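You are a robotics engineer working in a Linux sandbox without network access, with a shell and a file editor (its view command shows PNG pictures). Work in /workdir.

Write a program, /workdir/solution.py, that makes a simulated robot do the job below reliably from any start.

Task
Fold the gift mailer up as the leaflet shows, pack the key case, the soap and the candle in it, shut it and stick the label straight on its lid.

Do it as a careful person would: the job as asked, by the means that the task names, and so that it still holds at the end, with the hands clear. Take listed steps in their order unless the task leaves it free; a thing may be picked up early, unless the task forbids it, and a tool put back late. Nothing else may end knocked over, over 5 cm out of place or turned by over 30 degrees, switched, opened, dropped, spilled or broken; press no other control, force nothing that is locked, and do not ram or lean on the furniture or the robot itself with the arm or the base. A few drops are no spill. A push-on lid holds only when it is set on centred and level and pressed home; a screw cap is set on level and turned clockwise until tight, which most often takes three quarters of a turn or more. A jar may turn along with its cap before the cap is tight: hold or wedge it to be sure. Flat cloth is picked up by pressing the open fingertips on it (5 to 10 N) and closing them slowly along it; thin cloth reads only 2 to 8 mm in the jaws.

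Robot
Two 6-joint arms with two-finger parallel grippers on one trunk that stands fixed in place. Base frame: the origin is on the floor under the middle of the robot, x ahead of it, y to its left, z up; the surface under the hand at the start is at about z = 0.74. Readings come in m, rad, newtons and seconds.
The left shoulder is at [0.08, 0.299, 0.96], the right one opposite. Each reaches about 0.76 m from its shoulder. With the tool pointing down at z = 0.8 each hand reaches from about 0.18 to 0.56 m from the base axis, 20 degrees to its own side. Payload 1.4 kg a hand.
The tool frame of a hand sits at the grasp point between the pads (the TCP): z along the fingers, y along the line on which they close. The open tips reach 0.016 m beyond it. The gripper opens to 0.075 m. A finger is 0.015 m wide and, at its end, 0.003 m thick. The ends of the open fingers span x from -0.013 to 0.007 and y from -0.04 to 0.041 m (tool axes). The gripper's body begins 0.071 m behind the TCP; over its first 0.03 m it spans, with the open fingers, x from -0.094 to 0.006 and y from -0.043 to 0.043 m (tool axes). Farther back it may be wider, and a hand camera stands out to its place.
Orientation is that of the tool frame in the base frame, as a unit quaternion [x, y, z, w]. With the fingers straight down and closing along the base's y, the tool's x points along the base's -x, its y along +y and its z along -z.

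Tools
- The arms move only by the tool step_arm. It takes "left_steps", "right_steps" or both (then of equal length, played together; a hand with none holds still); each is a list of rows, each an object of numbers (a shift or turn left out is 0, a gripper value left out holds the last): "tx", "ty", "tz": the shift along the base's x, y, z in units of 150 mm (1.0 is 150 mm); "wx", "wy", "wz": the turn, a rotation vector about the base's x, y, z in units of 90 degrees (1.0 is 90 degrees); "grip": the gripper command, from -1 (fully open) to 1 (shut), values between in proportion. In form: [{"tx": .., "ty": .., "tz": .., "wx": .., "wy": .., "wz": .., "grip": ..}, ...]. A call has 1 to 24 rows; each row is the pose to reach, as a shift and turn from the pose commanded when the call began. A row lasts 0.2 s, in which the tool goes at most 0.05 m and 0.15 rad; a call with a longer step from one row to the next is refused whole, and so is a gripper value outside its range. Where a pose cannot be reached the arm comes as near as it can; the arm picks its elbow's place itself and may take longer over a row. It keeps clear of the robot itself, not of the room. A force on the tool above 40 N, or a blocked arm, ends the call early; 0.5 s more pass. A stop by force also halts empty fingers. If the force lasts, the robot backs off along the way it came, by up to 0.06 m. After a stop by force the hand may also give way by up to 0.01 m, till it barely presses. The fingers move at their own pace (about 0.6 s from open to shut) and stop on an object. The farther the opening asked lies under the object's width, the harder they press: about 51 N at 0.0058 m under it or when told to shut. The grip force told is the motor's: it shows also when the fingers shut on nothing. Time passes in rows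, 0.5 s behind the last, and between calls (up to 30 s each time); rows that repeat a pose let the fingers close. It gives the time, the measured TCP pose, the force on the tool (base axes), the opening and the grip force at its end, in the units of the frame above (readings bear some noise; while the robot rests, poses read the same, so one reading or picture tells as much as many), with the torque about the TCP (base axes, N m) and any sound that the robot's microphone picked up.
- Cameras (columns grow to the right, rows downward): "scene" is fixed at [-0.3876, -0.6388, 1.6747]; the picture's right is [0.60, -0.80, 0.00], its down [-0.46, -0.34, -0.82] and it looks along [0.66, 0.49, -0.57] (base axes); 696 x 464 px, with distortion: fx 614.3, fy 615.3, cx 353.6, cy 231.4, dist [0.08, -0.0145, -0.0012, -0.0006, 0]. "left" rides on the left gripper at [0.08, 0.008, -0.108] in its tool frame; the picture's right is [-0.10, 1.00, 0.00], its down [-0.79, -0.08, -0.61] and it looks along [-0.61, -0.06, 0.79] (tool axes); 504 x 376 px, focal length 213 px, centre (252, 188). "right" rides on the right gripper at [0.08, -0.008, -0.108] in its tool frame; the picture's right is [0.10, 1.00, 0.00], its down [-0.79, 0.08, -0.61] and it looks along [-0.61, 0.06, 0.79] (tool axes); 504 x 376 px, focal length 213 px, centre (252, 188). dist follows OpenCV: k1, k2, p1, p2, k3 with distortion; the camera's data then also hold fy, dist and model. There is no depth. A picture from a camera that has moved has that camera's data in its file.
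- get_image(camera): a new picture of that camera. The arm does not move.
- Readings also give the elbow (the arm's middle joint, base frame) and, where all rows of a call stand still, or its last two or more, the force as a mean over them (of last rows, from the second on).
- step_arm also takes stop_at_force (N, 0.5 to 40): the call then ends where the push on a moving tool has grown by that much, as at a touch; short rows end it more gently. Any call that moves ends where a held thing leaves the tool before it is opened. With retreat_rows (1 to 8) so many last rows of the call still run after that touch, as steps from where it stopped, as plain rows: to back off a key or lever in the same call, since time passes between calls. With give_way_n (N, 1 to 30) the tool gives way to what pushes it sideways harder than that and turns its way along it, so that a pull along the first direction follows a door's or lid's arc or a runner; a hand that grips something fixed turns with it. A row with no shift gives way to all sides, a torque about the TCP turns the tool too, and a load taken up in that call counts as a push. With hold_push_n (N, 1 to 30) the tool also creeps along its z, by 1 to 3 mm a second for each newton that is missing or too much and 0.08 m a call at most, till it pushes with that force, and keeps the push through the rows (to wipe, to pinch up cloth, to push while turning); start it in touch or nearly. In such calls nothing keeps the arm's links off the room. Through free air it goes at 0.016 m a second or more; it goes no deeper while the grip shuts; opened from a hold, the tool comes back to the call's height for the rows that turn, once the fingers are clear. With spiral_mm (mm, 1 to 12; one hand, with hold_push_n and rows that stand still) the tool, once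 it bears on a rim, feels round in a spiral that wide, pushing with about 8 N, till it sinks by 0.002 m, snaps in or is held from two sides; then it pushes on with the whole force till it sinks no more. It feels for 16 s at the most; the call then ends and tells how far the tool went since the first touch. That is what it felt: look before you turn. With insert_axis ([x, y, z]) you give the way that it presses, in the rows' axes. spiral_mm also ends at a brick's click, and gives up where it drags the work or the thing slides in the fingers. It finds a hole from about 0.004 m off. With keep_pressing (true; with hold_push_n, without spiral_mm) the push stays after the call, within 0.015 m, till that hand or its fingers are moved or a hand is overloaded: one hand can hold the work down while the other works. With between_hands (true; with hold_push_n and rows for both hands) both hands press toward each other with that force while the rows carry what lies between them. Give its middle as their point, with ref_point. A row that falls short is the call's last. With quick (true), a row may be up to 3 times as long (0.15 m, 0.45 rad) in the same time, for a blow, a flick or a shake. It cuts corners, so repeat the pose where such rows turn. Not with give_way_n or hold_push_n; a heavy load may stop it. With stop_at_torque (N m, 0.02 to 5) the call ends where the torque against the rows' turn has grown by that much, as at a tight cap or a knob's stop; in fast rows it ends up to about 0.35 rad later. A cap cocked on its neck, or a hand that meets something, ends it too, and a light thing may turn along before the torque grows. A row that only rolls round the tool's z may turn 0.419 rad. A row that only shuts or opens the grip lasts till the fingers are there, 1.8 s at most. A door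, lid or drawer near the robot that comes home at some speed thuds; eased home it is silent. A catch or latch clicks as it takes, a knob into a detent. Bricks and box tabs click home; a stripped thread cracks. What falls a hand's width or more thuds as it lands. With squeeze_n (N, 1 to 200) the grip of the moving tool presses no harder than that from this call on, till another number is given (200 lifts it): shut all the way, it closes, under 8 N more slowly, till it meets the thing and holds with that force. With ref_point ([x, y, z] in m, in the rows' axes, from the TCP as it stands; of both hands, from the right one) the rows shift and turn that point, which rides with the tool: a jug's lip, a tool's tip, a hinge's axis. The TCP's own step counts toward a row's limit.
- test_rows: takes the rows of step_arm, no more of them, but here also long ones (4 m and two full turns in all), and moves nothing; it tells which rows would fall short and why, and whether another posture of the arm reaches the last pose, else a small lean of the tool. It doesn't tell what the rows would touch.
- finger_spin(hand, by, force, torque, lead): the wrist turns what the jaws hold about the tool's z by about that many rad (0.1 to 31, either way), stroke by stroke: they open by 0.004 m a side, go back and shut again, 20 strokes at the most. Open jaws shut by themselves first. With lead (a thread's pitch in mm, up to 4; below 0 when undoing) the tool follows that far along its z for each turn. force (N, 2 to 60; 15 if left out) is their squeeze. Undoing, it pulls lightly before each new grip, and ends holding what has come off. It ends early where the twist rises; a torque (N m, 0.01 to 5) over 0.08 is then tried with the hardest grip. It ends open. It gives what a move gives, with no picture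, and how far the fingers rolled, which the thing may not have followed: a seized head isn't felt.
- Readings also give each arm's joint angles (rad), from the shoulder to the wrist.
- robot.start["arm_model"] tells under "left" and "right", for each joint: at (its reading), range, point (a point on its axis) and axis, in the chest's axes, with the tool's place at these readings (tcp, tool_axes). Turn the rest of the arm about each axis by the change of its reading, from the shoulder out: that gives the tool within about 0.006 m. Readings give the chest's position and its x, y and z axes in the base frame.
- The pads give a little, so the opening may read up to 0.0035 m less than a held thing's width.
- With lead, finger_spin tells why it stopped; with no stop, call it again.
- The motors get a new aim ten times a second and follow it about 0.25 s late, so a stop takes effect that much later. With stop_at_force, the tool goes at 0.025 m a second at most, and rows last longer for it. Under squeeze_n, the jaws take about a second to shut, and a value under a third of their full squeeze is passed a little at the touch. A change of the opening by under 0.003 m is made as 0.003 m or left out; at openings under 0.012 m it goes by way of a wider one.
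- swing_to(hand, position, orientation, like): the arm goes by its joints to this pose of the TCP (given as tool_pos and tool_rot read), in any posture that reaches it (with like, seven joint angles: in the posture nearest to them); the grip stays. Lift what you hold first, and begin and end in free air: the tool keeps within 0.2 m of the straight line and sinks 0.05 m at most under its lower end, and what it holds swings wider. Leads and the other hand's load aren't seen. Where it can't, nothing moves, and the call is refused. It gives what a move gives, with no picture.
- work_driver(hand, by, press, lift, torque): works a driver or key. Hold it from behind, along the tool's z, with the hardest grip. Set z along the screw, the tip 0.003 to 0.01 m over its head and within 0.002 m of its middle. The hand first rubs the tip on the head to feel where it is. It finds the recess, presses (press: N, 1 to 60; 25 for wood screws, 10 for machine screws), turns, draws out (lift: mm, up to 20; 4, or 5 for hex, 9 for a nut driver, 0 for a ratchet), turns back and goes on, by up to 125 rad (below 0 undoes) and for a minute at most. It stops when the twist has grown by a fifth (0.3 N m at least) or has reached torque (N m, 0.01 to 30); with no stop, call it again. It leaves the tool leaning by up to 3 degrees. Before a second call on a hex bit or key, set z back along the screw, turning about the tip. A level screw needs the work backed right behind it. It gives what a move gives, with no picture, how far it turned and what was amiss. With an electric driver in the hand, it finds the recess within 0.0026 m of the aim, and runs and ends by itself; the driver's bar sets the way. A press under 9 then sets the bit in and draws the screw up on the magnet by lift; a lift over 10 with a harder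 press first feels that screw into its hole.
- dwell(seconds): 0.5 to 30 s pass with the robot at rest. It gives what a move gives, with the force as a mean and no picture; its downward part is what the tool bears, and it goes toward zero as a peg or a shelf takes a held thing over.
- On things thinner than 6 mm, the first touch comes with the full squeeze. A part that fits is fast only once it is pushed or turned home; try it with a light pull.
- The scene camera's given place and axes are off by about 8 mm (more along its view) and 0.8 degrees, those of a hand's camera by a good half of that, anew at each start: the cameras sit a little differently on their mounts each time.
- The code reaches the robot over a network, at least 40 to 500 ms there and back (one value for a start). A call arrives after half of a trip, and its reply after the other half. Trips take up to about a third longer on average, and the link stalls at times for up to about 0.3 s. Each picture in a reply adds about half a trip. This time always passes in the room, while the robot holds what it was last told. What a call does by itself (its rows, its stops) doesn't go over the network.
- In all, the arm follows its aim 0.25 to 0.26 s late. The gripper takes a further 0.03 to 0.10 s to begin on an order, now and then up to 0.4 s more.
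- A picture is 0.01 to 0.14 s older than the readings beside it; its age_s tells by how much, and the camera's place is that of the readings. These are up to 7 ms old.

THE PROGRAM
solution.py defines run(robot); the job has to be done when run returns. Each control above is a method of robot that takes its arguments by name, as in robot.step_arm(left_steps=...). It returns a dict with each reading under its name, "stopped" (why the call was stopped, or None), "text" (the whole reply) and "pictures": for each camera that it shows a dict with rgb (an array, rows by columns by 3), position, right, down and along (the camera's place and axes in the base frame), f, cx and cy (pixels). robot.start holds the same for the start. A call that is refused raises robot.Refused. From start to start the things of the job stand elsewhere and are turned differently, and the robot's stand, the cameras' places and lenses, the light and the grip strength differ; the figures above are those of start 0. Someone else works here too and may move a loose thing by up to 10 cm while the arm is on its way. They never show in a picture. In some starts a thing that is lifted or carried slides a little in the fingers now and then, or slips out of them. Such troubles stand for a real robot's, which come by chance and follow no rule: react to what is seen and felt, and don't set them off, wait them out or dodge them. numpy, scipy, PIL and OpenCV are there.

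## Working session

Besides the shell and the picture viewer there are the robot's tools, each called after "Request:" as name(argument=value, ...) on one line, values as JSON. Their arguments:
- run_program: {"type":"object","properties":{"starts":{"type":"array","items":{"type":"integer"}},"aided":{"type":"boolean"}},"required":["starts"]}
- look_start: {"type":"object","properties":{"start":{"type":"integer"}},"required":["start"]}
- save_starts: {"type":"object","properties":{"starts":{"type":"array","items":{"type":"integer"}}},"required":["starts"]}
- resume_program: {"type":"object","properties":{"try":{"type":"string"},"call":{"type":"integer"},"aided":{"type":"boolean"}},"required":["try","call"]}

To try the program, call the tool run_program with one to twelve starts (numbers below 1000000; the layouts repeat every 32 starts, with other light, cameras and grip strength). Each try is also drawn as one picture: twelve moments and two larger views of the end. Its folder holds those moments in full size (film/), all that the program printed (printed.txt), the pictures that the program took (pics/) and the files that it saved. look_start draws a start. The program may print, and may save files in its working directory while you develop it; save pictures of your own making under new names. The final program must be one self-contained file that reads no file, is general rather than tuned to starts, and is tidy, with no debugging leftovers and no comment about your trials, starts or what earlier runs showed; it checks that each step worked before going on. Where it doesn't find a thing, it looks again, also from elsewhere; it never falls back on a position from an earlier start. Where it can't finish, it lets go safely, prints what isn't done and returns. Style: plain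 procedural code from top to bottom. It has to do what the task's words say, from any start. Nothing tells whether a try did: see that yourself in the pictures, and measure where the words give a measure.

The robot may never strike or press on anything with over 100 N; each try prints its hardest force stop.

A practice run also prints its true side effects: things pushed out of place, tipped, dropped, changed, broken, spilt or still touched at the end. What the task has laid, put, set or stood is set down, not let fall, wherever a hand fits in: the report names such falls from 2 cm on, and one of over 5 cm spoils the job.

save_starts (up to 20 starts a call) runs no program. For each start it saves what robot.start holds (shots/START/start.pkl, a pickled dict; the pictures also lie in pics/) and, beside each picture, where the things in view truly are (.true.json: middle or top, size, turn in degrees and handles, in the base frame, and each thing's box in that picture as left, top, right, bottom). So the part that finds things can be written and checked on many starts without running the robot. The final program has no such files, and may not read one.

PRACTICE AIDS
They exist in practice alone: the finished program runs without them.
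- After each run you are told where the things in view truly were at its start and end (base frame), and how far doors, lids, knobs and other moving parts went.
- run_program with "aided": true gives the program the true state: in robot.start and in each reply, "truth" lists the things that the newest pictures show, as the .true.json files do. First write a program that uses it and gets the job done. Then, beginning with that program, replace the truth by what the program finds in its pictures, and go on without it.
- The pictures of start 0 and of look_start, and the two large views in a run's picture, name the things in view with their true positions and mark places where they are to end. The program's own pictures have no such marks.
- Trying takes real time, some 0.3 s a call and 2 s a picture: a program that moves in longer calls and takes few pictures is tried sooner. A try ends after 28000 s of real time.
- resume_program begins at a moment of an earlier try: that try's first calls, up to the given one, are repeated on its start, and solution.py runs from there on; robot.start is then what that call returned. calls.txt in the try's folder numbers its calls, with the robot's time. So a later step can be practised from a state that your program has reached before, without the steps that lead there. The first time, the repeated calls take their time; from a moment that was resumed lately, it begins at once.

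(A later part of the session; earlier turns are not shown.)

```bash
cd /workdir && cat src/d.py
```

```text
# ---------------------------------------------------------------- finding the blank

def pointing(at, toward, lean, heading):
    """A hand with its tips at a place in the room, pointing down but for a lean toward an azimuth."""
    sn, cs = sincos(toward)
    R = rot([sn, -cs, 0], lean) @ rot(EZ, heading) @ frame(-EZ, -EX)
    return pose(np.array(at) - R @ TIP, R)


def parked(s):
    return pointing([0.22, -0.45 * s, 0.98], 0, 0, -20 * s)


def expect_flat(spread=0.3):
    for name in CREASES:
        expect_bend(name, 0, spread)


def fit_blank(pic):
    start, share = match_blank([pic], box()[:2, 3], 0.06, yaw_of(box()) + np.arange(-10, 11, 2))
    return share > 0.1 and fit_box(pic, start) > 0


def find_blank(*sources):
    """Look at the flat blank, wherever it may have got to.  True if it lies where it was believed to."""
    before, pics = box(), [picture(source) for source in sources]
    expect_box(match_blank(pics, before[:2, 3], 0.15, yaw_of(before) + np.arange(-120, 121, 3))[0], 5, 2)
    expect_flat()
    if not any([fit_box(pic) for pic in pics]):
        raise Trouble("the blank is not to be seen")
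    tell("blank")  #D
    return (np.array(distance(before, box())) < (0.012, 0.06)).all()


def leaflet_foot(pics):
    """How far ahead the wood of the table gives way to the white of the leaflet."""
    xs, votes = np.arange(0.84, 0.55, -0.004), 0
    for pic in pics:
        r, g, b = np.log(cv2.GaussianBlur(pic["rgb"].astype(np.float32), (0, 0), 1) + 4).transpose(2, 0, 1)
        wood = (r - b > 0.25) & (r - g > 0.05) & (r - g < 0.4)
        warmth, light = (r - b) / np.median((r - b)[wood]), (r > np.median(r[wood]) - 0.5) & (r - b > -0.2)
        votes += np.nansum(top_view(pic, light * np.where(warmth < 0.6, 1.0, -1.0), xs, np.arange(-0.15, 0.08, 0.005), TABLE), 1)
    return xs[np.cumsum(votes).argmax()]


def survey():
    """Find the blank and the leaflet, and learn the errors of both arms by looking at the blank from several sides."""
    pics = {s: [prepare(s, state["now"]["pictures"][word], state["now"])] for s, word in NAME.items()}
    move({s: [parked(s)] for s in NAME})
    views = [picture("scene")]
    for s in NAME:
        for x, y, z, toward, lean, heading in ((0.4, 0.06, 0.89, 30, 15, 30), (0.38, 0.05, 0.82, 90, 35, -20), (0.4, 0.03, 0.83, 40, 25, 100)):
            go(s, pointing((x, 0.02 - s * y, z), s * toward, lean, s * heading))
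            pics[s].append(picture(s))
        go(s, parked(s))
        if not fit_mount(s, pics[s]):
            print(f"The {NAME[s]} camera's mount could not be checked.")
        views += pics[s][1:]
    expect_box(match_blank(views, (0.42, 0.03), 0.25, np.arange(0, 360, 4))[0], 20, 2.5)
    expect_flat()
    fits = [fit_blank(pic) for pic in views]
    if not any(fits[1:4]) or not any(fits[4:]):
        raise Trouble("the blank is not to be seen")
    state["leaflet"], state["table edge"] = leaflet_foot(views[1:]), apply(box(), RIM[:, :3] * (1, 1, 0))[:, 0].min()
    print(sum(fits), "leaflet %.3f" % state["leaflet"], end=" "); align(); tell("survey")  #D


# ---------------------------------------------------------------- turning the blank on the table

# Here places on the table and on the blank are complex numbers, and a blank's pose is its middle and its heading.
# One fingertip pins the blank at a pivot, while another pushes it round by a place on its rim, which has an inward normal.
PIVOTS = np.array([-85j, 0, 80j, 160j, 240j] + [x * s + y * 1j for s in NAME for x, y in (
    (65, 0), (130, 0), (200, 0), (105, -80), (105, 85), (105, 175))]) / 1000
PUSHED, INWARD = np.array([((x * s + y * 1j) / 1000, nx * s + ny * 1j) for s in NAME for x, y, nx, ny in (
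    (205, -47, 0, 1), (205, 47, 0, -1), (165, -49, 0, 1), (165, 49, 0, -1), (132, -85, -1, 0), (132, 85, -1, 0),
    (60, -120, 0, 1), (137, 180, -1, 0), (115, 201, -0.33, -0.94), (72, 245, -1, 0), (35, 283, 0, -1))]).T
CORNERS = RIM[RIM[:, 5] > 0][::6, :2] @ (1, 1j)


def spot(T):
    return T[0, 3] + 1j * T[1, 3]


def feeder_gap(places):
    """How far places are from the label feeder."""
    F = state["label"] @ offset(0, 26, 0)
    local = (places - spot(F)) / (F[0, 0] + 1j * F[1, 0])
    return np.hypot(np.maximum(0, abs(local.real) - 0.06), np.maximum(0, abs(local.imag) - 0.071))


def free_room(middle, heading):
    """How far a blank in these poses stays from the leaflet, the feeder and the gifts, and its middle from the table's edge."""
    rim = middle[..., None] + heading[..., None] * CORNERS
    gaps = np.minimum(feeder_gap(rim), np.minimum(state["leaflet"] - rim.real, GIFT_SIDE - rim.imag)).min(-1)
    return np.minimum(gaps, (middle + 0.06j * heading).real - min(state["table edge"], 0.3) - 0.07)


def arm_line(s, tips):
    """Three places under a hand and its forearm, and whether its fingertips can work on the table there."""
    out = tips - (0.06 - 0.3j * s)
    fine = (abs(out) < 0.535) & (tips.real > max(0.25, state["table edge"] + 0.015)) & (feeder_gap(tips) > 0.07)
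    return tips[..., None] + (out / abs(out))[..., None] * (0.05, -0.04, -0.14), fine & (tips.imag * s < 0.12)


def strokes(middle, heading):
    """Each push that is possible now, as pushing hand, pivot, place on the rim, normal, angle, and the pose that it gives."""
    found, least = [], min(0.018, free_room(np.array(middle), np.array(heading)) - 0.001)
    for way in (1, -1):
        angles = way * np.radians(np.arange(0, 101, 5))
        turn, pivots = np.exp(1j * angles), (middle + heading * PIVOTS)[:, None]
        middles = pivots + turn * (middle - pivots)
        lever = PUSHED - PIVOTS[:, None]
        p, c = np.nonzero((1j * way * lever / INWARD).real > 0.75 * abs(lever))
        free = free_room(middles, heading * turn)[p] > least
        for s in NAME:
            pin, pin_fine = arm_line(-s, pivots[p])
            pusher, fine = arm_line(s, pivots[p] + turn * heading * (lever[p, c] - 0.01 * INWARD[c])[:, None])
            apart = abs(pusher[..., None] - pin[..., None, :]).min((-1, -2)) > 0.15
            i, k = np.nonzero(np.logical_and.accumulate(free & fine & pin_fine & apart, 1)[:, 2:])
            found.append([s + 0 * i, PIVOTS[p[i]], PUSHED[c[i]], INWARD[c[i]], angles[k + 2], middles[p[i], k + 2], heading * turn[k + 2]])
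    return np.hstack(found).T


def off_goal(middle, heading, margin):
    """How far a blank is from the poses in which its left flap can be taken, in about the number of pushes that it needs."""
    return sum(np.maximum(0, miss + margin) for miss in (
        (abs(np.degrees(np.angle(1j * heading))) - 15) / 70, (abs(middle.real - 0.365) - 0.06) / 0.15, (abs(middle.imag) - 0.125) / 0.15))


def next_stroke():
    """The first push of the shortest series that brings the blank to its goal."""
    poses, firsts = [(spot(box()), np.exp(1j * np.radians(yaw_of(box()))))], [None]
    for _ in range(9):
        options = [strokes(*start) for start in poses]
        firsts = np.vstack([own if first is None else np.tile(first, (len(own), 1)) for own, first in zip(options, firsts)])
        options = np.vstack(options)
        middles, headings = options[:, 5:].T
        if not len(options):
            break
        cost = off_goal(middles, headings, 0.1)
        if cost.min() == 0:
            return firsts[np.argmin(100 * cost + off_goal(middles, headings, 0.2) + 0.02 * abs(firsts[:, 4]))]
        cells = np.round([middles.real / 0.02, middles.imag / 0.03, np.angle(headings) / 0.15]).T
        kinds = np.unique(cells, axis=0, return_index=True)[1]
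        best = kinds[np.argsort(cost[kinds])[:60]]
        poses, firsts = options[best, 5:], firsts[best]
    raise Trouble("there is no room to turn the blank")


def fingertip(s, place, z):
    out = np.degrees(np.angle(place - (0.06 - 0.3j * s)))
    return pointing((place.real, place.imag, TABLE + z / 1000), out, 20, out)


def push_round(s, pivot, pushed, inward, angle):
    def place(on_blank):
        return spot(box() @ pose([on_blank.real, on_blank.imag, 0]))
    move({-s: [(fingertip(-s, place(pivot), 70), 0)], s: [(fingertip(s, place(pushed - 0.012 * inward), 70), 0)]})
    if not find_blank("scene", s, -s):
        return
    pivot, start, touch = place(pivot), place(pushed - 0.012 * inward), place(pushed)
    move({-s: [fingertip(-s, pivot, z) for z in (12, 0)], s: [fingertip(s, start, z) for z in (14, 2)]}, step=12)
    arc = pivot + (touch - pivot) * np.exp(1j * angle * np.linspace(0, 1, 2 + int(abs(angle) / 0.15)))
    go(s, *[fingertip(s, at, 2) for at in arc], step=4, hold_push_n=1)
    brief(s); brief(-s)  #D
    move({-s: [fingertip(-s, pivot, 50)], s: [fingertip(s, arc[-1], 50)]}, step=15)
    resync(s, fingertip(s, arc[-1], 55))
    expect_box(about(1000 * np.array([pivot.real, pivot.imag, 0]), EZ, np.degrees(angle)) @ box(), 10, 5)


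def overlook():
    move({s: [fingertip(s, 0.43 - 0.2j * s, 200)] for s in NAME})


def turn_blank():
    """Bring the blank to lie in front of the robot, with its lid away from it."""
    for _ in range(16):
        overlook()
        print("at %.3f %.3f %.0f" % (*box()[:2, 3], yaw_of(box())), end=" ")  #D
        find_blank("scene", LEFT, RIGHT)
        print("is %.3f %.3f %.0f" % (*box()[:2, 3], yaw_of(box())))  #D
        if off_goal(spot(box()), np.exp(1j * np.radians(yaw_of(box()))), 0) == 0:
            return
        s, pivot, pushed, inward, angle, *_ = next_stroke()
        print("stroke", int(s.real), np.round(1000 * pivot), np.round(1000 * pushed), round(np.degrees(angle.real)))  #D
        push_round(int(s.real), pivot, pushed, inward, angle.real)
    raise Trouble("the blank could not be turned")


# ---------------------------------------------------------------- folding

def away(s):
    return on_table(min(box()[0, 3], 0.39), box()[1, 3], -90) @ hand(s, (230, -20, 200), -90, 10, -10)


def holding(s, name):
    """The hand's pose in the flat coordinates of the panel that it holds."""
    return inv(panel(name)) @ where(s)


def expect_held(s, name, grip, mm, deg, lying=False, **angles):
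    for crease, (angle, spread) in angles.items():
        expect_bend(crease.replace("_", " "), angle, spread)
    expect_box(where(s) @ inv(grip) @ inv(panel_poses(bends())[name]), mm, deg, lying)
    in_jaws(s, name)


def card_in(s):
    return 1.2 < opening(s) < 4.5


def take_flap(s):
    """Pin the blank, flick the end of a side flap up with a fingertip, get under it and grip it."""
    B = box()

    def pin(z):
        return B @ hand(-s, (0, 18, z), -60, 20, -15)

    def edge(x, z, tilt=22, lean=0):
        return box() @ hand(s, (x, 22, z), -90, lean, -tilt, (1, -12, 16))
    move({-s: [(pin(40), 0)], s: [(edge(240, 60), 24)]})
    look(-s)
    go(-s, pin(-1), step=10)
    look(s)
    go(s, edge(237, 12), edge(237, 0), step=10)
    go(s, edge(221, 0), step=1, hold_push_n=1)
    go(s, edge(221, 7), edge(239, 7), edge(237, 0), step=3)
    go(s, edge(222, 0), step=1, hold_push_n=1)
    go(s, edge(221, 20), edge(216, 32, 45, 10), edge(203, 38, 56, 20), step=4)
    resync(s, edge(203, 38, 56, 20))
    go(s, (box() @ hand(s, (200.5, 22, 38.8), -90, 20, -56), 0))
    set_jaws(s, 0)
    print("flap", opening(s))  #D
    go(-s, pin(30), B @ hand(-s, (120, -60, 130), -60, 20, -15))


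WALL_GRIP = hand(RIGHT, (50, -99.5, 1.4), 0, 42, 90)


def hand_over():
    flap_grip = hand(LEFT, (208, 22, 1.4), -90, 20, -90)
    B = on_table(0.37, 0.04, -75) @ about((55, 283, 0), -EX, 45) @ about((55, 0, 0), EY, 10)
    go(LEFT, B @ flap_grip, step=20)
    expect_flat(2)
    expect_held(LEFT, "left inner", flap_grip, 8, 4, left_outer=(0, 5), left_top=(0, 4), left_inner=(0, 4))
    travel(RIGHT, backed(B @ WALL_GRIP @ offset(0, 15, 0), 55), jaws=75)
    look("scene", RIGHT)
    tell("lifted")  #D
    G = panel("front") @ WALL_GRIP
    go(RIGHT, backed(G, 45), G)
    settle(RIGHT, G)
    set_jaws(RIGHT, 0)
    print("wall", opening(RIGHT))  #D
    A = aimed(LEFT)
    set_jaws(LEFT, 30)
    go(LEFT, backed(A, 50))
    expect_flat(2)
    expect_held(RIGHT, "front", WALL_GRIP, 4, 3, left_outer=(0, 5), left_top=(0, 4), left_inner=(0, 4))
    look("scene", LEFT)
    tell("handed")  #D


def crease_back_wall():
    """With the front wall in one hand and a wing of the lid in the other, shut the blank like a book."""
    grip, wing_grip = holding(RIGHT, "front"), hand(LEFT, (85, 182, 1.3), -90, -22, -90)
    B = raised(on_table(0.44, 0.02, -51), 220) @ about((0, 0, 0), EY, 21) @ about((0, 0, 0), -EX, 31)
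    travel(LEFT, parked(LEFT), jaws=60)
    go(RIGHT, B @ grip)
    expect_held(RIGHT, "front", grip, 3, 1.5, front=(0, 3), back=(0, 2), lid=(0, 2))
    travel(LEFT, backed(B @ wing_grip, 100), backed(B @ wing_grip, 70))
    look("scene")
    tell("book")  #D
    G = panel("left wing") @ wing_grip
    go(LEFT, backed(G, 65), G)
    settle(LEFT, G)
    set_jaws(LEFT, 0)
    print("wing", opening(LEFT))  #D
    mark("wing")  #D
    grip, G = holding(RIGHT, "front"), holding(LEFT, "back")

    def shut(deg, beyond=0, lid=0):
        return where(RIGHT) @ inv(grip) @ bend("back", deg) @ bend("lid", lid) @ offset(0, 0, beyond) @ G
    go(LEFT, *[shut(deg, 10) for deg in range(22, 160, 22)], step=12)
    for _ in range(3):
        go(LEFT, pose(tip(shut(163, 10)) - tip(where(LEFT))) @ aimed(LEFT))
        ang("front", "back", "lid", "left wing"); print(1000 * (tip(shut(163, 10)) - tip(where(LEFT))))  #D
    picture("scene")  #D
    wait(14)
    go(LEFT, shut(145, 0, -15), shut(125, 0, -35), shut(110, 0, -48), step=12)
    ang("front", "back", "lid", "left wing")  #D
    go(LEFT, shut(100, 0, -20), step=12)
    ang("front", "back", "lid", "left wing")  #D
    set_jaws(LEFT, 50)
    go(LEFT, backed(shut(100, 0, -20), 75))
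    expect_held(RIGHT, "front", grip, 3, 2, front=(0, 5), back=(86, 6), lid=(-14, 6), left_wing=(0, 3),
                left_back_ear=(-30, 12), right_back_ear=(-30, 12))
    look("scene", RIGHT)
    tell("creased")  #D
    travel(LEFT, parked(LEFT))


def lay_down(B):
    """Set the blank down by its front wall, which bends that wall upright."""
    grip = state["grip"] = holding(RIGHT, "front")

    def at(pitch, front, z=0):
        return raised(B, z) @ about((0, 51.5, 0), -EX, pitch) @ bend("front", front) @ grip
    go(RIGHT, at(50, 0, 60))
    go(RIGHT, at(50, 0, 5), at(35, 25), at(20, 55), at(0, 90, 9), step=12, turn=5)
    feel_down(RIGHT, 18)
    expect_held(RIGHT, "front", grip, 6, 3, True, front=(87, 3), back=(bends()["back"], 4))
    travel(LEFT, away(LEFT))
    look("scene", LEFT)
    tell("laid")  #D
```

```bash
cd /workdir && cat src/e.py src/f.py
```

```text
def shifted(T, x, y, z):
    """A pose moved by so many mm along the mailer's axes."""
    return pose(box()[:3, :3] @ (x, y, z) / 1000) @ T


def front_grip(s):
    return hand(s, (50, -51.5, 49), 0, 42, 0)


def expect_standing(s, mm=4, deg=2):
    """The mailer lies on the table, with its front wall in this hand."""
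    expect_held(s, "front", state["grip"], mm, deg, True)


def inspect(s, *others):
    travel(s, away(s))
    return look("scene", s, *others)


def nudge_back_wall(s):
    """Push the standing lid forward from behind, so that the back wall comes to rest as upright as its crease lets it."""
    def at(x, y, z):
        return box() @ hand(s, (x, y - bends()["lid"], z), -160, -33, -20)
    go(s, at(175, 45, 110), at(175, 110, 125), at(108, 110, 125), at(108, 75, 125))
    go(s, at(108, 48, 125), at(108, 68, 125), step=8)
    go(s, at(175, 65, 150))
    expect_bend("back", 86, 4)


def fold_ears(s, loose):
    """Push both ears of a side round until they lie on their walls, from where they spring back to a right angle."""
    B = box()

    def push(e, deg, r=35, up=0):
        sn, cs = sincos(deg)
        x, y, edge = 85 + r * cs + 3 * sn, e * (51.5 - r * sn + 3 * cs), (4, 0, 15)
        if e < 0:
            return B @ hand(s, (x, y, 37 + up), -160, *(np.interp(deg, (80, 150), v) for v in ((-36, -41), (-26, 7))), edge)
        # The back wall gives way: start low on its ear, and follow the wall as it leans back.
        at = x, y, np.interp(deg, (20, 80), (15, 35)) + up
        first, last = hand(s, at, -90, -4, -50, edge), hand(s, at, -160, -22, np.interp(deg, (100, 170), (-48, -53)), edge)
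        wall = about((0, 51.5, 0), -EX, np.interp(deg, (60, 170), (2, 22 if loose else 7)))
        return B @ wall @ between(first, last, np.clip((deg - 20) / 80, 0, 1))
    for e, name in ((-1, NAME[s] + " front ear"), (1, NAME[s] + " back ear")):
        travel(s, push(e, 5, 85, 45 if e < 0 else 25), jaws=0)
        go(s, push(e, -20, 72, 5), push(e, -32 - 8 * e, 52), *[push(e, deg) for deg in range(-20 - 10 * (e + 1), 181, 20)], step=10)
        ang(name, "front", "back"); brief(s, (4, 0, 15))  #D
        wait(2)
        go(s, *[push(e, deg) for deg in (150, 120, 100)], shifted(push(e, 100), 70 * s, 0, 15), step=15)
        ang(name, "front", "back"); print()  #D
        expect_bend(name, 92, 8)
    if loose:
        nudge_back_wall(s)
    expect_standing(-s)
    inspect(s)
    tell("ears")  #D


def press_top(s, middle):
    """Press the inner edge of a double wall's top down, which seats its tab fully and wedges the ears."""
    T = box() @ hand(s, (middle - 2, -5, 77), -90, 35)
    go(s, (raised(T, 12), 0), T)
    settle(s, T)
    feel_down(s, 18, 12)
    ang(NAME[s] + " top", "front", "back"); brief(s); print()  #D
    go(s, raised(T, 25))


def roll_side(s, loose):
    """Raise a side flap, roll it over the ears between the open fingers, pinch it and press its tab home."""
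    B, H, word = box(), where(-s), NAME[s]

    def jaws(x, z, tilt, lean, gap, y=-2):
        return B @ hand(s, (x, y, z), -90, lean, -tilt, (1, -gap / 2, 16)), gap

    def sw(): ang(word + " outer", word + " top", word + " inner", "back")  #D
    def lifted(z, front):
        return B @ offset(0, 0.45 * z, z) @ bend("front", front) @ state["grip"]
    rest = 50 if loose else 86
    move({s: [jaws(275, 170, 30, 15, 0), jaws(265, 85, 45, 15, 0, 35)], -s: [lifted(25, (rest + 80) / 2), lifted(110, rest)]})
    go(s, jaws(203, 82, 48, 15, 0, 35), step=20)
    move({s: [jaws(200, 45, 50, 22, 0, 5), jaws(184, 72, 50, 30, 0)], -s: [lifted(25, (rest + 80) / 2), raised(H, 4)]}, step=10, turn=3)
    settle(-s, raised(H, 4))
    feel_down(-s, 9)
    sw()  #D
    go(s, jaws(150, 92, 50, 30, 0), jaws(160, 60, 50, 32, 55), step=12)
    sw()  #D
    go(s, jaws(140, 50, 50, 35, 60), jaws(91, 50, 50, 35, 60), step=8)
    sw()  #D
    go(s, jaws(91, 48, 35, 40, 60), jaws(91, 48, 5, 40, 60), step=10, turn=4)
    sw()  #D
    state["heard"] = ""
    go(s, jaws(90, 42, 0, 42, 45, 5), jaws(90, 32, 0, 44, 40, 15), jaws(90, 28, 0, 45, 32, 22), step=5)
    sw()  #D
    go(s, *[jaws(90, 27, 0, 45, gap, 22) for gap in (28, 24, 20, 16, 13)], step=2)
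    sw(); print(opening(s))  #D
    for squeeze in (6, 10, 16):
        go(s, jaws(85, 27, 0, 45, 0, 22), squeeze_n=squeeze)
        middle = abs(1000 * apply(inv(B), tip(where(s)))[0])
        for z in range(22, 6, -3):
            go(s, jaws(85, z, 0, 45, 0, 22), step=2)
            sw()  #D
            if "click" in state["heard"] or force(s)[2] > 18:
                break
        if "click" in state["heard"]:
            break
    set_jaws(s, 28, squeeze_n=200)
    go(s, jaws(99, 30, 0, 45, 28, 22), jaws(99, 90, 0, 45, 28, 0))
    press_top(s, middle)
    if "click" not in state["heard"]:
        raise Trouble("no click")
    for part in ("outer", "top", "inner"):
        expect_bend(f"{word} {part}", 90, 4)
    expect_standing(-s)
    inspect(s)
    tell("rolled")  #D


def take_front(s):
    G = panel("front") @ inv(bend("front", 90)) @ front_grip(s)
    travel(s, raised(backed(G, 60), 110), backed(G, 60), jaws=26)
    go(s, backed(G, 35), G)
    settle(s, G)
    set_jaws(s, 0)
    print("front", opening(s))  #D
    in_jaws(s, "front")
    state["grip"] = holding(s, "front")


def let_go(s):
    set_jaws(s, 22)
    go(s, backed(aimed(s), 45), raised(backed(aimed(s), 60), 130))


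def change_hands(s, B):
    """Take the front wall over with this hand, and move the mailer to B."""
    take_front(s)
    let_go(-s)
    travel(-s, parked(-s))
    slide(s, B)


def slide(s, B):
    H = B @ inv(box()) @ aimed(s)
    go(s, raised(aimed(s), 3), raised(H, 3), H, step=15, turn=4)
    expect_standing(s)
    inspect(-s)
    tell("slid")  #D


# ---------------------------------------------------------------- shutting

def standing_lid():
    """The mailer's frame, tipped with the lid so that the lid stands upright in it."""
    return panel("lid") @ inv(panel_poses({"back": 90})["lid"])


def wing_jaws(s, L, x, y, gap):
    """The hand beside the lid, with the tip of its front finger at x, y."""
    return L @ hand(s, (x, y, 120), 180, -55, 0, (1, -gap / 2 - 1, 16)), gap


def fold_wing(s):
    """Push a wing forward and round with the front finger, then pinch it flat on the lid."""
    L = standing_lid()

    def push(deg, r=42):
        sn, cs = sincos(deg)
        return wing_jaws(s, L, 77.5 + r * cs + 4 * sn, 51.5 - r * sn + 4 * cs, 58)
    travel(s, wing_jaws(s, L, 190, 82, 58)[0], jaws=58)
    go(s, wing_jaws(s, L, 120, 82, 58), wing_jaws(s, L, 120, 64, 58))
    go(s, *map(push, range(0, 61, 20)), step=8)
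    ang(NAME[s] + " wing", "lid", "back")  #D
    go(s, *map(push, range(80, 131, 25)), step=8)
    ang(NAME[s] + " wing", "lid", "back")  #D
    go(s, wing_jaws(s, L, 48, 43, 10), step=4)
    go(s, wing_jaws(s, L, 48, 48, 0), squeeze_n=25)
    ang(NAME[s] + " wing", "lid", "back"); print(opening(s))  #D


def leave_wing(s):
    L = standing_lid()
    go(s, wing_jaws(s, L, 48, 20, 45), wing_jaws(s, L, 90, 5, 60), wing_jaws(s, L, 150, 20, 60), step=12, squeeze_n=200)
    expect_bend(NAME[s] + " wing", 100, 5)


def lid_point(lid, tuck, name, flat_y):
    """A place (mm) on the outside of the lid or its flap, half way along them, when they are bent so."""
    return 1000 * apply(panel_poses({"back": bends()["back"], "lid": lid, "tuck": tuck})[name], (0, flat_y / 1000, -0.001))


def shut_lid(s):
    """Bend the flap over with the front finger, take lid and flap between the fingertips and steer the flap in."""
    B, held, lid0 = box(), where(-s), bends()["lid"]

    def vee(lid, tuck=120, wide=0):
        front, pitch = lid_point(lid, tuck, "tuck", 267), max(0, 0.6 * (lid - 30))
        gap = wide + 44 / sincos(lid - pitch)[1]
        return B @ about(front, EX, pitch) @ hand(s, front + (5, 0, 2), 0, 30, 0, (1, gap / 2, 16)), gap

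    def press(lid):
        return B @ hand(s, lid_point(lid, 0, "lid", 175) + (5, 0, 2), 0, 30, 0, (1, -38, 16)), 75
    def sw(): ang("back", "lid", "tuck"); brief(s); brief(-s); print(np.round(1000 * B[:3, :3].T @ (tip(aimed(s)) - tip(where(s)))), "%.0f" % opening(s), np.round(untwist(inv(B) @ true_state()[0]) * np.repeat([1000, 57.3], 3))[[1, 2, 3, 5]] if true_state()[0] is not None else "")  #D
    set_jaws(-s, 0, squeeze_n=200)
    go(s, shifted(aimed(s), 30 * s, 0, 60))
    travel(s, shifted(vee(lid0, 0, 20)[0], 150 * s, 35, 10), jaws=64)
    go(s, shifted(vee(lid0, 0, 20)[0], 0, 35, 0), vee(lid0, 0, 20))
    sw()  #D
    for tuck, yields in ((15, 3), (30, 5), (45, 6), (60, 6), (75, 5), (90, 4), (105, 2), (120, 0)):
        steer({s: vee(lid0 + yields, tuck, 20), -s: (held, 0)})
        sw()  #D
    steer({s: vee(lid0), -s: (held, 0)})
    sw(); picture("scene")  #D
    if DEV["tf"]["tuck"] < 100: return
    leave_wing(-s)
    stop = B @ hand(-s, (35, 53, 25), -90, -8, -50, (6, 0, 16))
    travel(-s, shifted(stop, -110 * s, 25, 50), jaws=0)
    go(-s, shifted(stop, 0, 20, 0), stop)
    sw(); mark("vee")  #D
    for lid in (10, 20, 30, 40, 48, 55, 60):
        steer({s: vee(lid, min(120, 174 - lid))})
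        sw()  #D
        if lid in (40, 55): picture("scene")  #D
        if np.linalg.norm(force(s)) > 25: raise Trouble("vee")
    for lid in (62, 72, 82, 92, 97):
        go(s, press(lid), step=5, turn=4)
        sw()  #D
        if np.linalg.norm(force(s)) > 22: break
    wait(5)
    go(s, raised(aimed(s), 60))
    sw()  #D
    go(-s, shifted(stop, 0, 20, 0), shifted(stop, -110 * s, 25, 50))


def shut_box():
    find_box("scene", RIGHT)
    take_front(LEFT)
    slide(LEFT, on_table(0.36, 0, -90))
    fold_wing(RIGHT)
    let_go(LEFT)
    expect_box(box(), 6, 4)
    expect_bend("lid", bends()["lid"], 4)
    expect_bend("right wing", 172, 1)
    in_jaws(RIGHT, "lid")
    inspect(LEFT)
    tell("pinched")  #D
    fold_wing(LEFT)
    wait(8)
    leave_wing(LEFT)
    mark("wings")  #D
    shut_lid(LEFT)
```

```bash
cd /workdir && cat src/g.py src/h.py
```

```text
# ---------------------------------------------------------------- the gifts

GIFT_HEIGHT = 17
GIFT_SIDE = 0.39
# Each gift's half length and half width (mm), the colour of its sides, and the patches on its top.
# A colour is the logarithm of red over green, of green over blue and half that of green, less those of the table.
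GIFTS = {"soap": (37.5, 23, (-0.08, 0, -0.1), [(37.5, 23, (-0.09, -0.1, 0.17)), (18, 23, (-0.33, 0.22, -0.07))]),
         "key case": (42.5, 24, (0.75, -0.3, -0.6), [(42.5, 24, (0.65, -0.22, -0.42))]),
         "candle": (27, 27, (0.18, 0.6, -0.3), [(27, 27, (0.1, 0.35, -0.1)), (24, 24, (-0.07, -0.09, 0.2))])}


def colour_map(pic, xs, ys, z):
    """A map of the colours at height z against the table round them, in which the mailer and the robot are left out."""
    r, g, b = np.log(cv2.GaussianBlur(pic["rgb"].astype(np.float32), (0, 0), 0.6) + 4).transpose(2, 0, 1)
    colours = np.dstack([r - g, g - b, g / 2])
    wood = np.median(colours[(r - b > 0.25) & (r - g > 0.05) & (r - g < 0.4)], 0)
    f = np.dstack([top_view(pic, c, xs, ys, z) for c in (colours - wood).transpose(2, 0, 1)]).astype(np.float32)
    plain = (abs(f[..., :2]) < 0.07).all(2).astype(np.float32)
    light = cv2.blur(np.nan_to_num(f[..., 2]) * plain, (41, 41)) / (cv2.blur(plain, (41, 41)) + 0.02)
    f[..., 2] = np.clip(f[..., 2] - light, -0.6, 0.25)
    keep = (f[..., 0] + f[..., 1] > -0.35) & (top_view(pic, pic["teal"], xs, ys, z) < 0.22)
    return np.where(keep[..., None], np.clip(f, -0.6, 0.8), 0)


def gift_template(name, yaw, side):
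    """The looks and the shape of a gift in a map of 2 mm cells, where its foot shows shifted by side (mm)."""
    length, width, side_colour, patches = GIFTS[name]
    xy = np.dstack(np.mgrid[-70:71:2, -70:71:2])

    def cover(a, b, shift=0):
        u, v = np.abs((xy - shift) @ rot(EZ, yaw)[:2, :2]).transpose(2, 0, 1)
        return np.clip(0.5 + (a - np.hypot(u, v) if length == width else np.minimum(a - u, b - v)) / 2.5, 0, 1)
    shape = np.max([cover(length, width, t * side) for t in (0, 0.33, 0.67, 1)], 0)
    image = shape[..., None] * side_colour
    for a, b, colour in patches:
        image += cover(a, b)[..., None] * (colour - image)
    return image.astype(np.float32), shape.astype(np.float32)


def see_gift(pic, name, centre, span, floor=0):
    """The pose of a gift that lies within span of centre, floor mm above the table, or None."""
    z, eye, yaws = TABLE + (floor + GIFT_HEIGHT) / 1000, camera(pic)[:3, 3], np.arange(0, 180, 12)
    for span in (span, 0.012):
        steps = 0.002 * np.arange(-35 - int(span / 0.002), 36 + int(span / 0.002))
        f, scores = colour_map(pic, centre[0] + steps, centre[1] + steps, z), []
        for yaw in yaws[:1] if name == "candle" else yaws:
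            image, shape = gift_template(name, yaw, (eye[:2] - centre) * GIFT_HEIGHT / (eye[2] - z))
            counts = shape if floor else cv2.dilate(shape, np.ones((7, 7)))
            gain = 2 * cv2.matchTemplate(f, image, cv2.TM_CCORR) - cv2.matchTemplate((f * f).sum(2), counts, cv2.TM_CCORR)
            scores.append(gain / (image * image).sum())
        k, i, j = np.unravel_index(np.argmax(scores), np.shape(scores))
        centre, yaw, yaws = centre + steps[[i + 35, j + 35]], yaws[k], yaws[k] + np.arange(-10, 11, 2)
    pic["score"] = np.max(scores)  #D
    return raised(on_table(*centre, yaw), floor) if np.max(scores) > 0.45 else None


def find_gift(name):
    """Look for a gift on the left half of the table, from more and more places."""
    for view in (None, (0.42, 0.33, 5), (0.53, 0.33, 25), (0.31, 0.33, 0), (0.39, 0.5, 10), (0.5, 0.47, 25)):
        if view:
            travel(LEFT, pointing((*view[:2], 0.97), 0, view[2], 0), jaws=75)
        for source in (LEFT, "scene")[:1 if view else 2]:
            G = see_gift(picture(source), name, np.array([0.46, 0.3]), 0.28)
            if G is not None and (abs((inv(box()) @ G)[:2, 3]) > (0.09, 0.055)).any():
                state["gifts"][name] = G
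                return
    raise Trouble(f"the {name} is not to be seen")


def gift_grip(name):
    """The most upright grip across a gift that the left arm can reach."""
    G, options = state["gifts"][name], []
    others = [T[:3, 3] for other, T in state["gifts"].items() if other != name and T is not None]
    for turn in range(0, 360, 15 if name == "candle" else 180):
        for lean, skew, shift in ((15, 0, 0), (25, 0, 0), (35, 0, 0), (42, 0, 0), (42, 12, 10), (42, -12, 10), (42, 25, 15), (42, -25, 15)):
            T = G @ about((0, 0, 0), EZ, turn) @ hand(RIGHT, (shift * (name != "candle"), 0, 6), skew, lean)
            if min(slack(LEFT, T), slack(LEFT, raised(T, 70))) > 0.15:
                room = min([0.07] + [np.linalg.norm(p - finger) for p in others for finger in apply(T, [(0, y, 0.016) for y in (-0.04, 0.04)])])
                options.append((lean + abs(skew) + 5 * abs(inverse(LEFT, T)[5]) - 1000 * room, T, lean, shift * (name != "candle")))
    if not options:
        raise Trouble(f"the {name} is out of reach")
    _, T, lean, shift = min(options, key=lambda option: option[0])
    return T, hand(RIGHT, (shift, 0, 6), 0, lean)


def holds_gift(name):
    return -6 < opening(LEFT) - 2 * GIFTS[name][1] < 6


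def pick_gift(name):
    """Take a gift off the table.  Gives the hand's pose in the gift's frame."""
    for _ in range(6):
        if state["gifts"].get(name) is None:
            find_gift(name)
        above = raised(gift_grip(name)[0], 70)
        travel(LEFT, raised(above, 30) if slack(LEFT, raised(above, 30)) > 0.1 else above, above, jaws=75)
        state["gifts"][name] = see_gift(picture(LEFT), name, state["gifts"][name][:2, 3], 0.12)
        if state["gifts"][name] is None:
            continue
        T, grip = gift_grip(name)
        far, wide = distance(raised(T, 70), above)
        if far > 0.025 or wide > 0.6:
            continue
        go(LEFT, raised(T, 40), raised(T, 4), step=20)
        settle(LEFT, T)
        set_jaws(LEFT, 0, squeeze_n=30)
        print(name, "grip", opening(LEFT)); gt(name)  #D
        if holds_gift(name):
            go(LEFT, raised(T, 20), raised(T, 70), step=15)
            if holds_gift(name):
                return grip
        set_jaws(LEFT, 75)
        go(LEFT, raised(T, 70))
    raise Trouble(f"the {name} could not be picked up")


def set_gift_down(name, T):
    """Lower the gift until it bears on something, and let go.  False if it was lost on the way."""
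    held = holds_gift(name)
    if held:
        go(LEFT, raised(T, 5), step=12)
        settle(LEFT, raised(T, 4))
        feel_down(LEFT, 12)
        gt(name); brief(LEFT)  #D
        held = holds_gift(name)
        set_jaws(LEFT, opening(LEFT) + 5, squeeze_n=200)
        go(LEFT, raised(T, 22), raised(T, 26), (raised(T, 50), 30), raised(T, 100), step=12)
        gt(name); print()  #D
    return held


def pack(name, floor):
    """Lay a gift in the middle of the mailer, on what lies there already up to the height floor (mm)."""
    for _ in range(4):
        grip = pick_gift(name)

        def at(x, y, z):
            return box() @ offset(x, y, z) @ about((0, 0, 0), EZ, 180) @ pose([-tip(grip)[0], 0, 0]) @ grip
        find_box("scene", RIGHT)
        tell("over")  #D
        travel(LEFT, at(-190, 170, 190), at(-150, 0, 190))
        go(LEFT, at(-70, -10, 140), at(0, -5, 110))
        settle(LEFT, at(0, 0, 90))
        laid = set_gift_down(name, at(0, 0, floor))
        go(LEFT, (at(-20, -10, 130), 60))
        pic = picture(LEFT)
        inside_now = see_gift(pic, name, box()[:2, 3], 0.05, floor)
        print("packed", name, pic["score"], inside_now is not None and 1000 * (inv(box()) @ inside_now)[:2, 3]); tell()  #D
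        go(LEFT, at(-70, -10, 150), at(-150, 0, 190), at(-190, 170, 190))
        state["gifts"][name] = None
        if laid or inside_now is not None:
            return
    raise Trouble(f"the {name} is not in the mailer")


def pack_gifts():
    """The mailer is turned along the left arm for this, so that its open lid is clear of the wrist."""
    slide(LEFT, on_table(0.42, 0, -42))
    let_go(LEFT)
    travel(LEFT, parked(LEFT))
    for level, name in enumerate(GIFTS):
        pack(name, 3 + level * GIFT_HEIGHT)


# ---------------------------------------------------------------- the label

FEEDER_HEIGHT = 75
LABEL_PLACE = offset(19.5, 0, 71.5)
PINCHED = 16
# How white the label's parts are, as half width, near end, far end (mm) and share: paper, address, bar code, heading.
LABEL_PRINT = ((30, -45, 27.5, 1), (25, -2, 20, 0.8), (22, -38, -20, 0.6), (26, 32, 41, 0.4))


def see_label(pic, L, span, turn, least=0.65):
    """The pose of the label in the plane of L, within span (mm) and turn (degrees) of it, or None."""
    paper, C = cv2.GaussianBlur(pic["rgb"][..., ::2].min(2).astype(np.float32), (0, 0), 0.7), camera(pic)
    for cell, span, turns in ((2.5, span, np.arange(-turn, turn + 1, 5)), (0.7, 4, np.arange(-4, 4.1, 0.8))):
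        n, m = int(55 / cell), int(span / cell)
        x, y = cell * np.mgrid[-n:n + 1, -n:n + 1]
        looks, scores = np.zeros(x.shape, np.float32), []
        for half, near, far, white in LABEL_PRINT:
            looks += np.clip(0.5 + np.min([half - abs(x), y - near, far - y], 0) / (cell + 1), 0, 1) * (white - looks)
        x, y = cell / 1000 * np.mgrid[-n - m:n + m + 1, -n - m:n + m + 1]
        for deg in turns:
            seen = sample(paper, project(pic, C, apply(L @ about((0, 0, 0), EZ, deg), np.dstack([x, y, 0 * x]))), np.median(paper))
            scores.append(cv2.matchTemplate(seen + 0.5 * np.sin(1e3 * x).astype(np.float32), looks, cv2.TM_CCOEFF_NORMED))
        k, i, j = np.unravel_index(np.argmax(scores), np.shape(scores))
        L = L @ about((0, 0, 0), EZ, turns[k]) @ offset(cell * (i - m), cell * (j - m), 0)
    pic["score"] = np.max(scores)  #D
    return L if np.max(scores) > least else None


def find_label():
    """Look for the label on its feeder, from more and more places."""
    for view in (None, (0.45, -0.3, 5, 75), (0.45, -0.36, 5, -75), (0.33, -0.33, -10, 0), (0.52, -0.33, 15, 0)):
        if view:
            travel(RIGHT, pointing((*view[:2], 0.98), 0, *view[2:]), jaws=75)
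        L = see_label(picture(RIGHT if view else "scene"), raised(on_table(0.42, -0.33, -90), FEEDER_HEIGHT), 240, 50, 0.8)
        if L is not None:
            state["label"] = L
            return
    raise Trouble("the label is not to be seen")


def label_jaws(L, y, z, gap, slope, side, lean):
    """The right hand with its pads sloping down toward the label, and its lower fingertip y mm from the label's near end."""
    return L @ hand(RIGHT, (0, y - 45, z), 90 - 90 * side, lean, side * (90 - slope), (1, side * gap / 2, 16)), gap


def label_way(slope, side, lean):
    """The hand's way to a view of the label, under its free end, up into a pinch and off the feeder."""
    (sn, cs), gap = sincos(slope), min(75, 22 / sincos(slope)[1])
    way = [label_jaws(state["label"], *step, slope, side, lean) for step in (
        (25, 50, 75), (-8, 25, gap), (-6, -11 * sn - 2, gap), (11 * cs, -11 * sn - 2, gap), (15, 3, gap), (17, 5, 0), (25, 45, 0), (35, 95, 0))]
    return [(way[0][0] @ offset(-40, 0, 0), 75)] + way[1:]


def take_label():
    """Pinch the end of the label that stands out from its feeder, and peel it off.  Gives how the hand is turned to it."""
    find_label()
    options = [(slope, side, lean) for slope in (55, 45, 65, 72, 77) for side in (1, -1) for lean in (0, 15, -15)]
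    stance = max(options, key=lambda o: min(0.12, *[slack(RIGHT, T) for T, _ in label_way(*o)]) - abs(o[2]) / 500)
    print(stance)  #D
    travel(RIGHT, label_way(*stance)[0][0], jaws=75)
    L = see_label(picture(RIGHT), state["label"], 30, 10)
    print(L is not None and np.round(1000 * untwist(inv(state["label"]) @ L)))  #D
    state["label"] = L
    _, above, before, under, up, pinch, *off = label_way(*stance)
    go(RIGHT, above, before, step=12)
    settle(RIGHT, before[0])
    go(RIGHT, under, up, step=3)
    lt("up", L)  #D
    go(RIGHT, pinch, step=1.6)
    set_jaws(RIGHT, 0)
    lt("pinch", L)  #D
    go(RIGHT, *off, step=6)
    lt("off", L)  #D
    return stance[1:]


def turn_box():
    """Push the shut mailer out and round, so that it faces the right arm."""
    def push(y, z):
        return B @ hand(RIGHT, (40, y, z), 0, 10, 20)
    B = box()
    travel(RIGHT, push(-75, 110), jaws=0)
    go(RIGHT, push(-68, 30), step=20)
    go(RIGHT, push(40, 30), step=8)
    go(RIGHT, push(20, 30), push(10, 120))
    expect_box(B @ offset(-10, 70, 0) @ about((0, 0, 0), EZ, 35), 20, 15)
    travel(RIGHT, parked(RIGHT))
    travel(LEFT, over_label())
    find_box("scene", LEFT)
    tell("turned")  #D


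def over_label():
    return box() @ hand(LEFT, (-35, 60, 150), 0, 22)


def hanging(T, side, lean):
    """The plane of a label that droops from the pads of a hand at T."""
    return T @ inv(label_jaws(np.eye(4), PINCHED, 0, 0, 0, side, lean)[0]) @ about((0, PINCHED - 45, 0), -EX, 7)


def stick_label(side, lean):
    slope, free = 30, 90 - PINCHED
    place, error = box() @ LABEL_PLACE, np.eye(4)

    def at(chord, z=0, back=0, gap=0):
        sn, cs = sincos(chord)
        return label_jaws(place @ inv(error), 90 - free * cs - back, free * sn + z, gap, slope, side, lean)
    travel(RIGHT, at(37, 50, 40)[0])
    go(RIGHT, at(37, 12))
    settle(RIGHT, at(37, 12)[0])
    pic = picture(LEFT)
    fit_box(pic)
    place, L = box() @ LABEL_PLACE, hanging(where(RIGHT), side, lean)
    lt("hover", place); print("plane", np.round(1000 * apply(inv(place), L[:3, 3]), 1))  #D
    seen = see_label(pic, L, 15, 10, 0.5)
    print(pic["score"], seen is not None and np.round(untwist(inv(L) @ seen) * np.repeat([1000, 57.3], 3), 1)); mark("hover")  #D
    error = inv(L) @ seen
    go(RIGHT, at(37, 6))
    settle(RIGHT, at(37, 6)[0])
    for chord in (37, 30, 22, 14, 6, 3):
        go(RIGHT, at(chord), step=3)
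        lt("lay", place)  #D
    picture(LEFT); mark("laid")  #D

    def finger(y, z):
        return place @ hand(LEFT, (0, y, z), 0, 30)
    go(LEFT, (finger(30, 30), 0))
    for y in (30, 10):
        go(LEFT, finger(y, 8), finger(y, 3), step=10)
        feel_down(LEFT, 12)
        lt("pressed", place); brief(LEFT)  #D
        if y == 30:
            go(LEFT, finger(y, 8))
    go(RIGHT, at(3, 0, 0, 12), step=2)
    for back in (5, 10, 15, 20, 25, 35):
        go(RIGHT, at(3, 0, back, 12), step=2)
        lt("draw", place)  #D
        if back in (10, 20, 35): picture(RIGHT)  #D
    go(LEFT, finger(10, 20), (over_label(), 75))
    picture(LEFT)  #D
    lt("end", place)  #D
```

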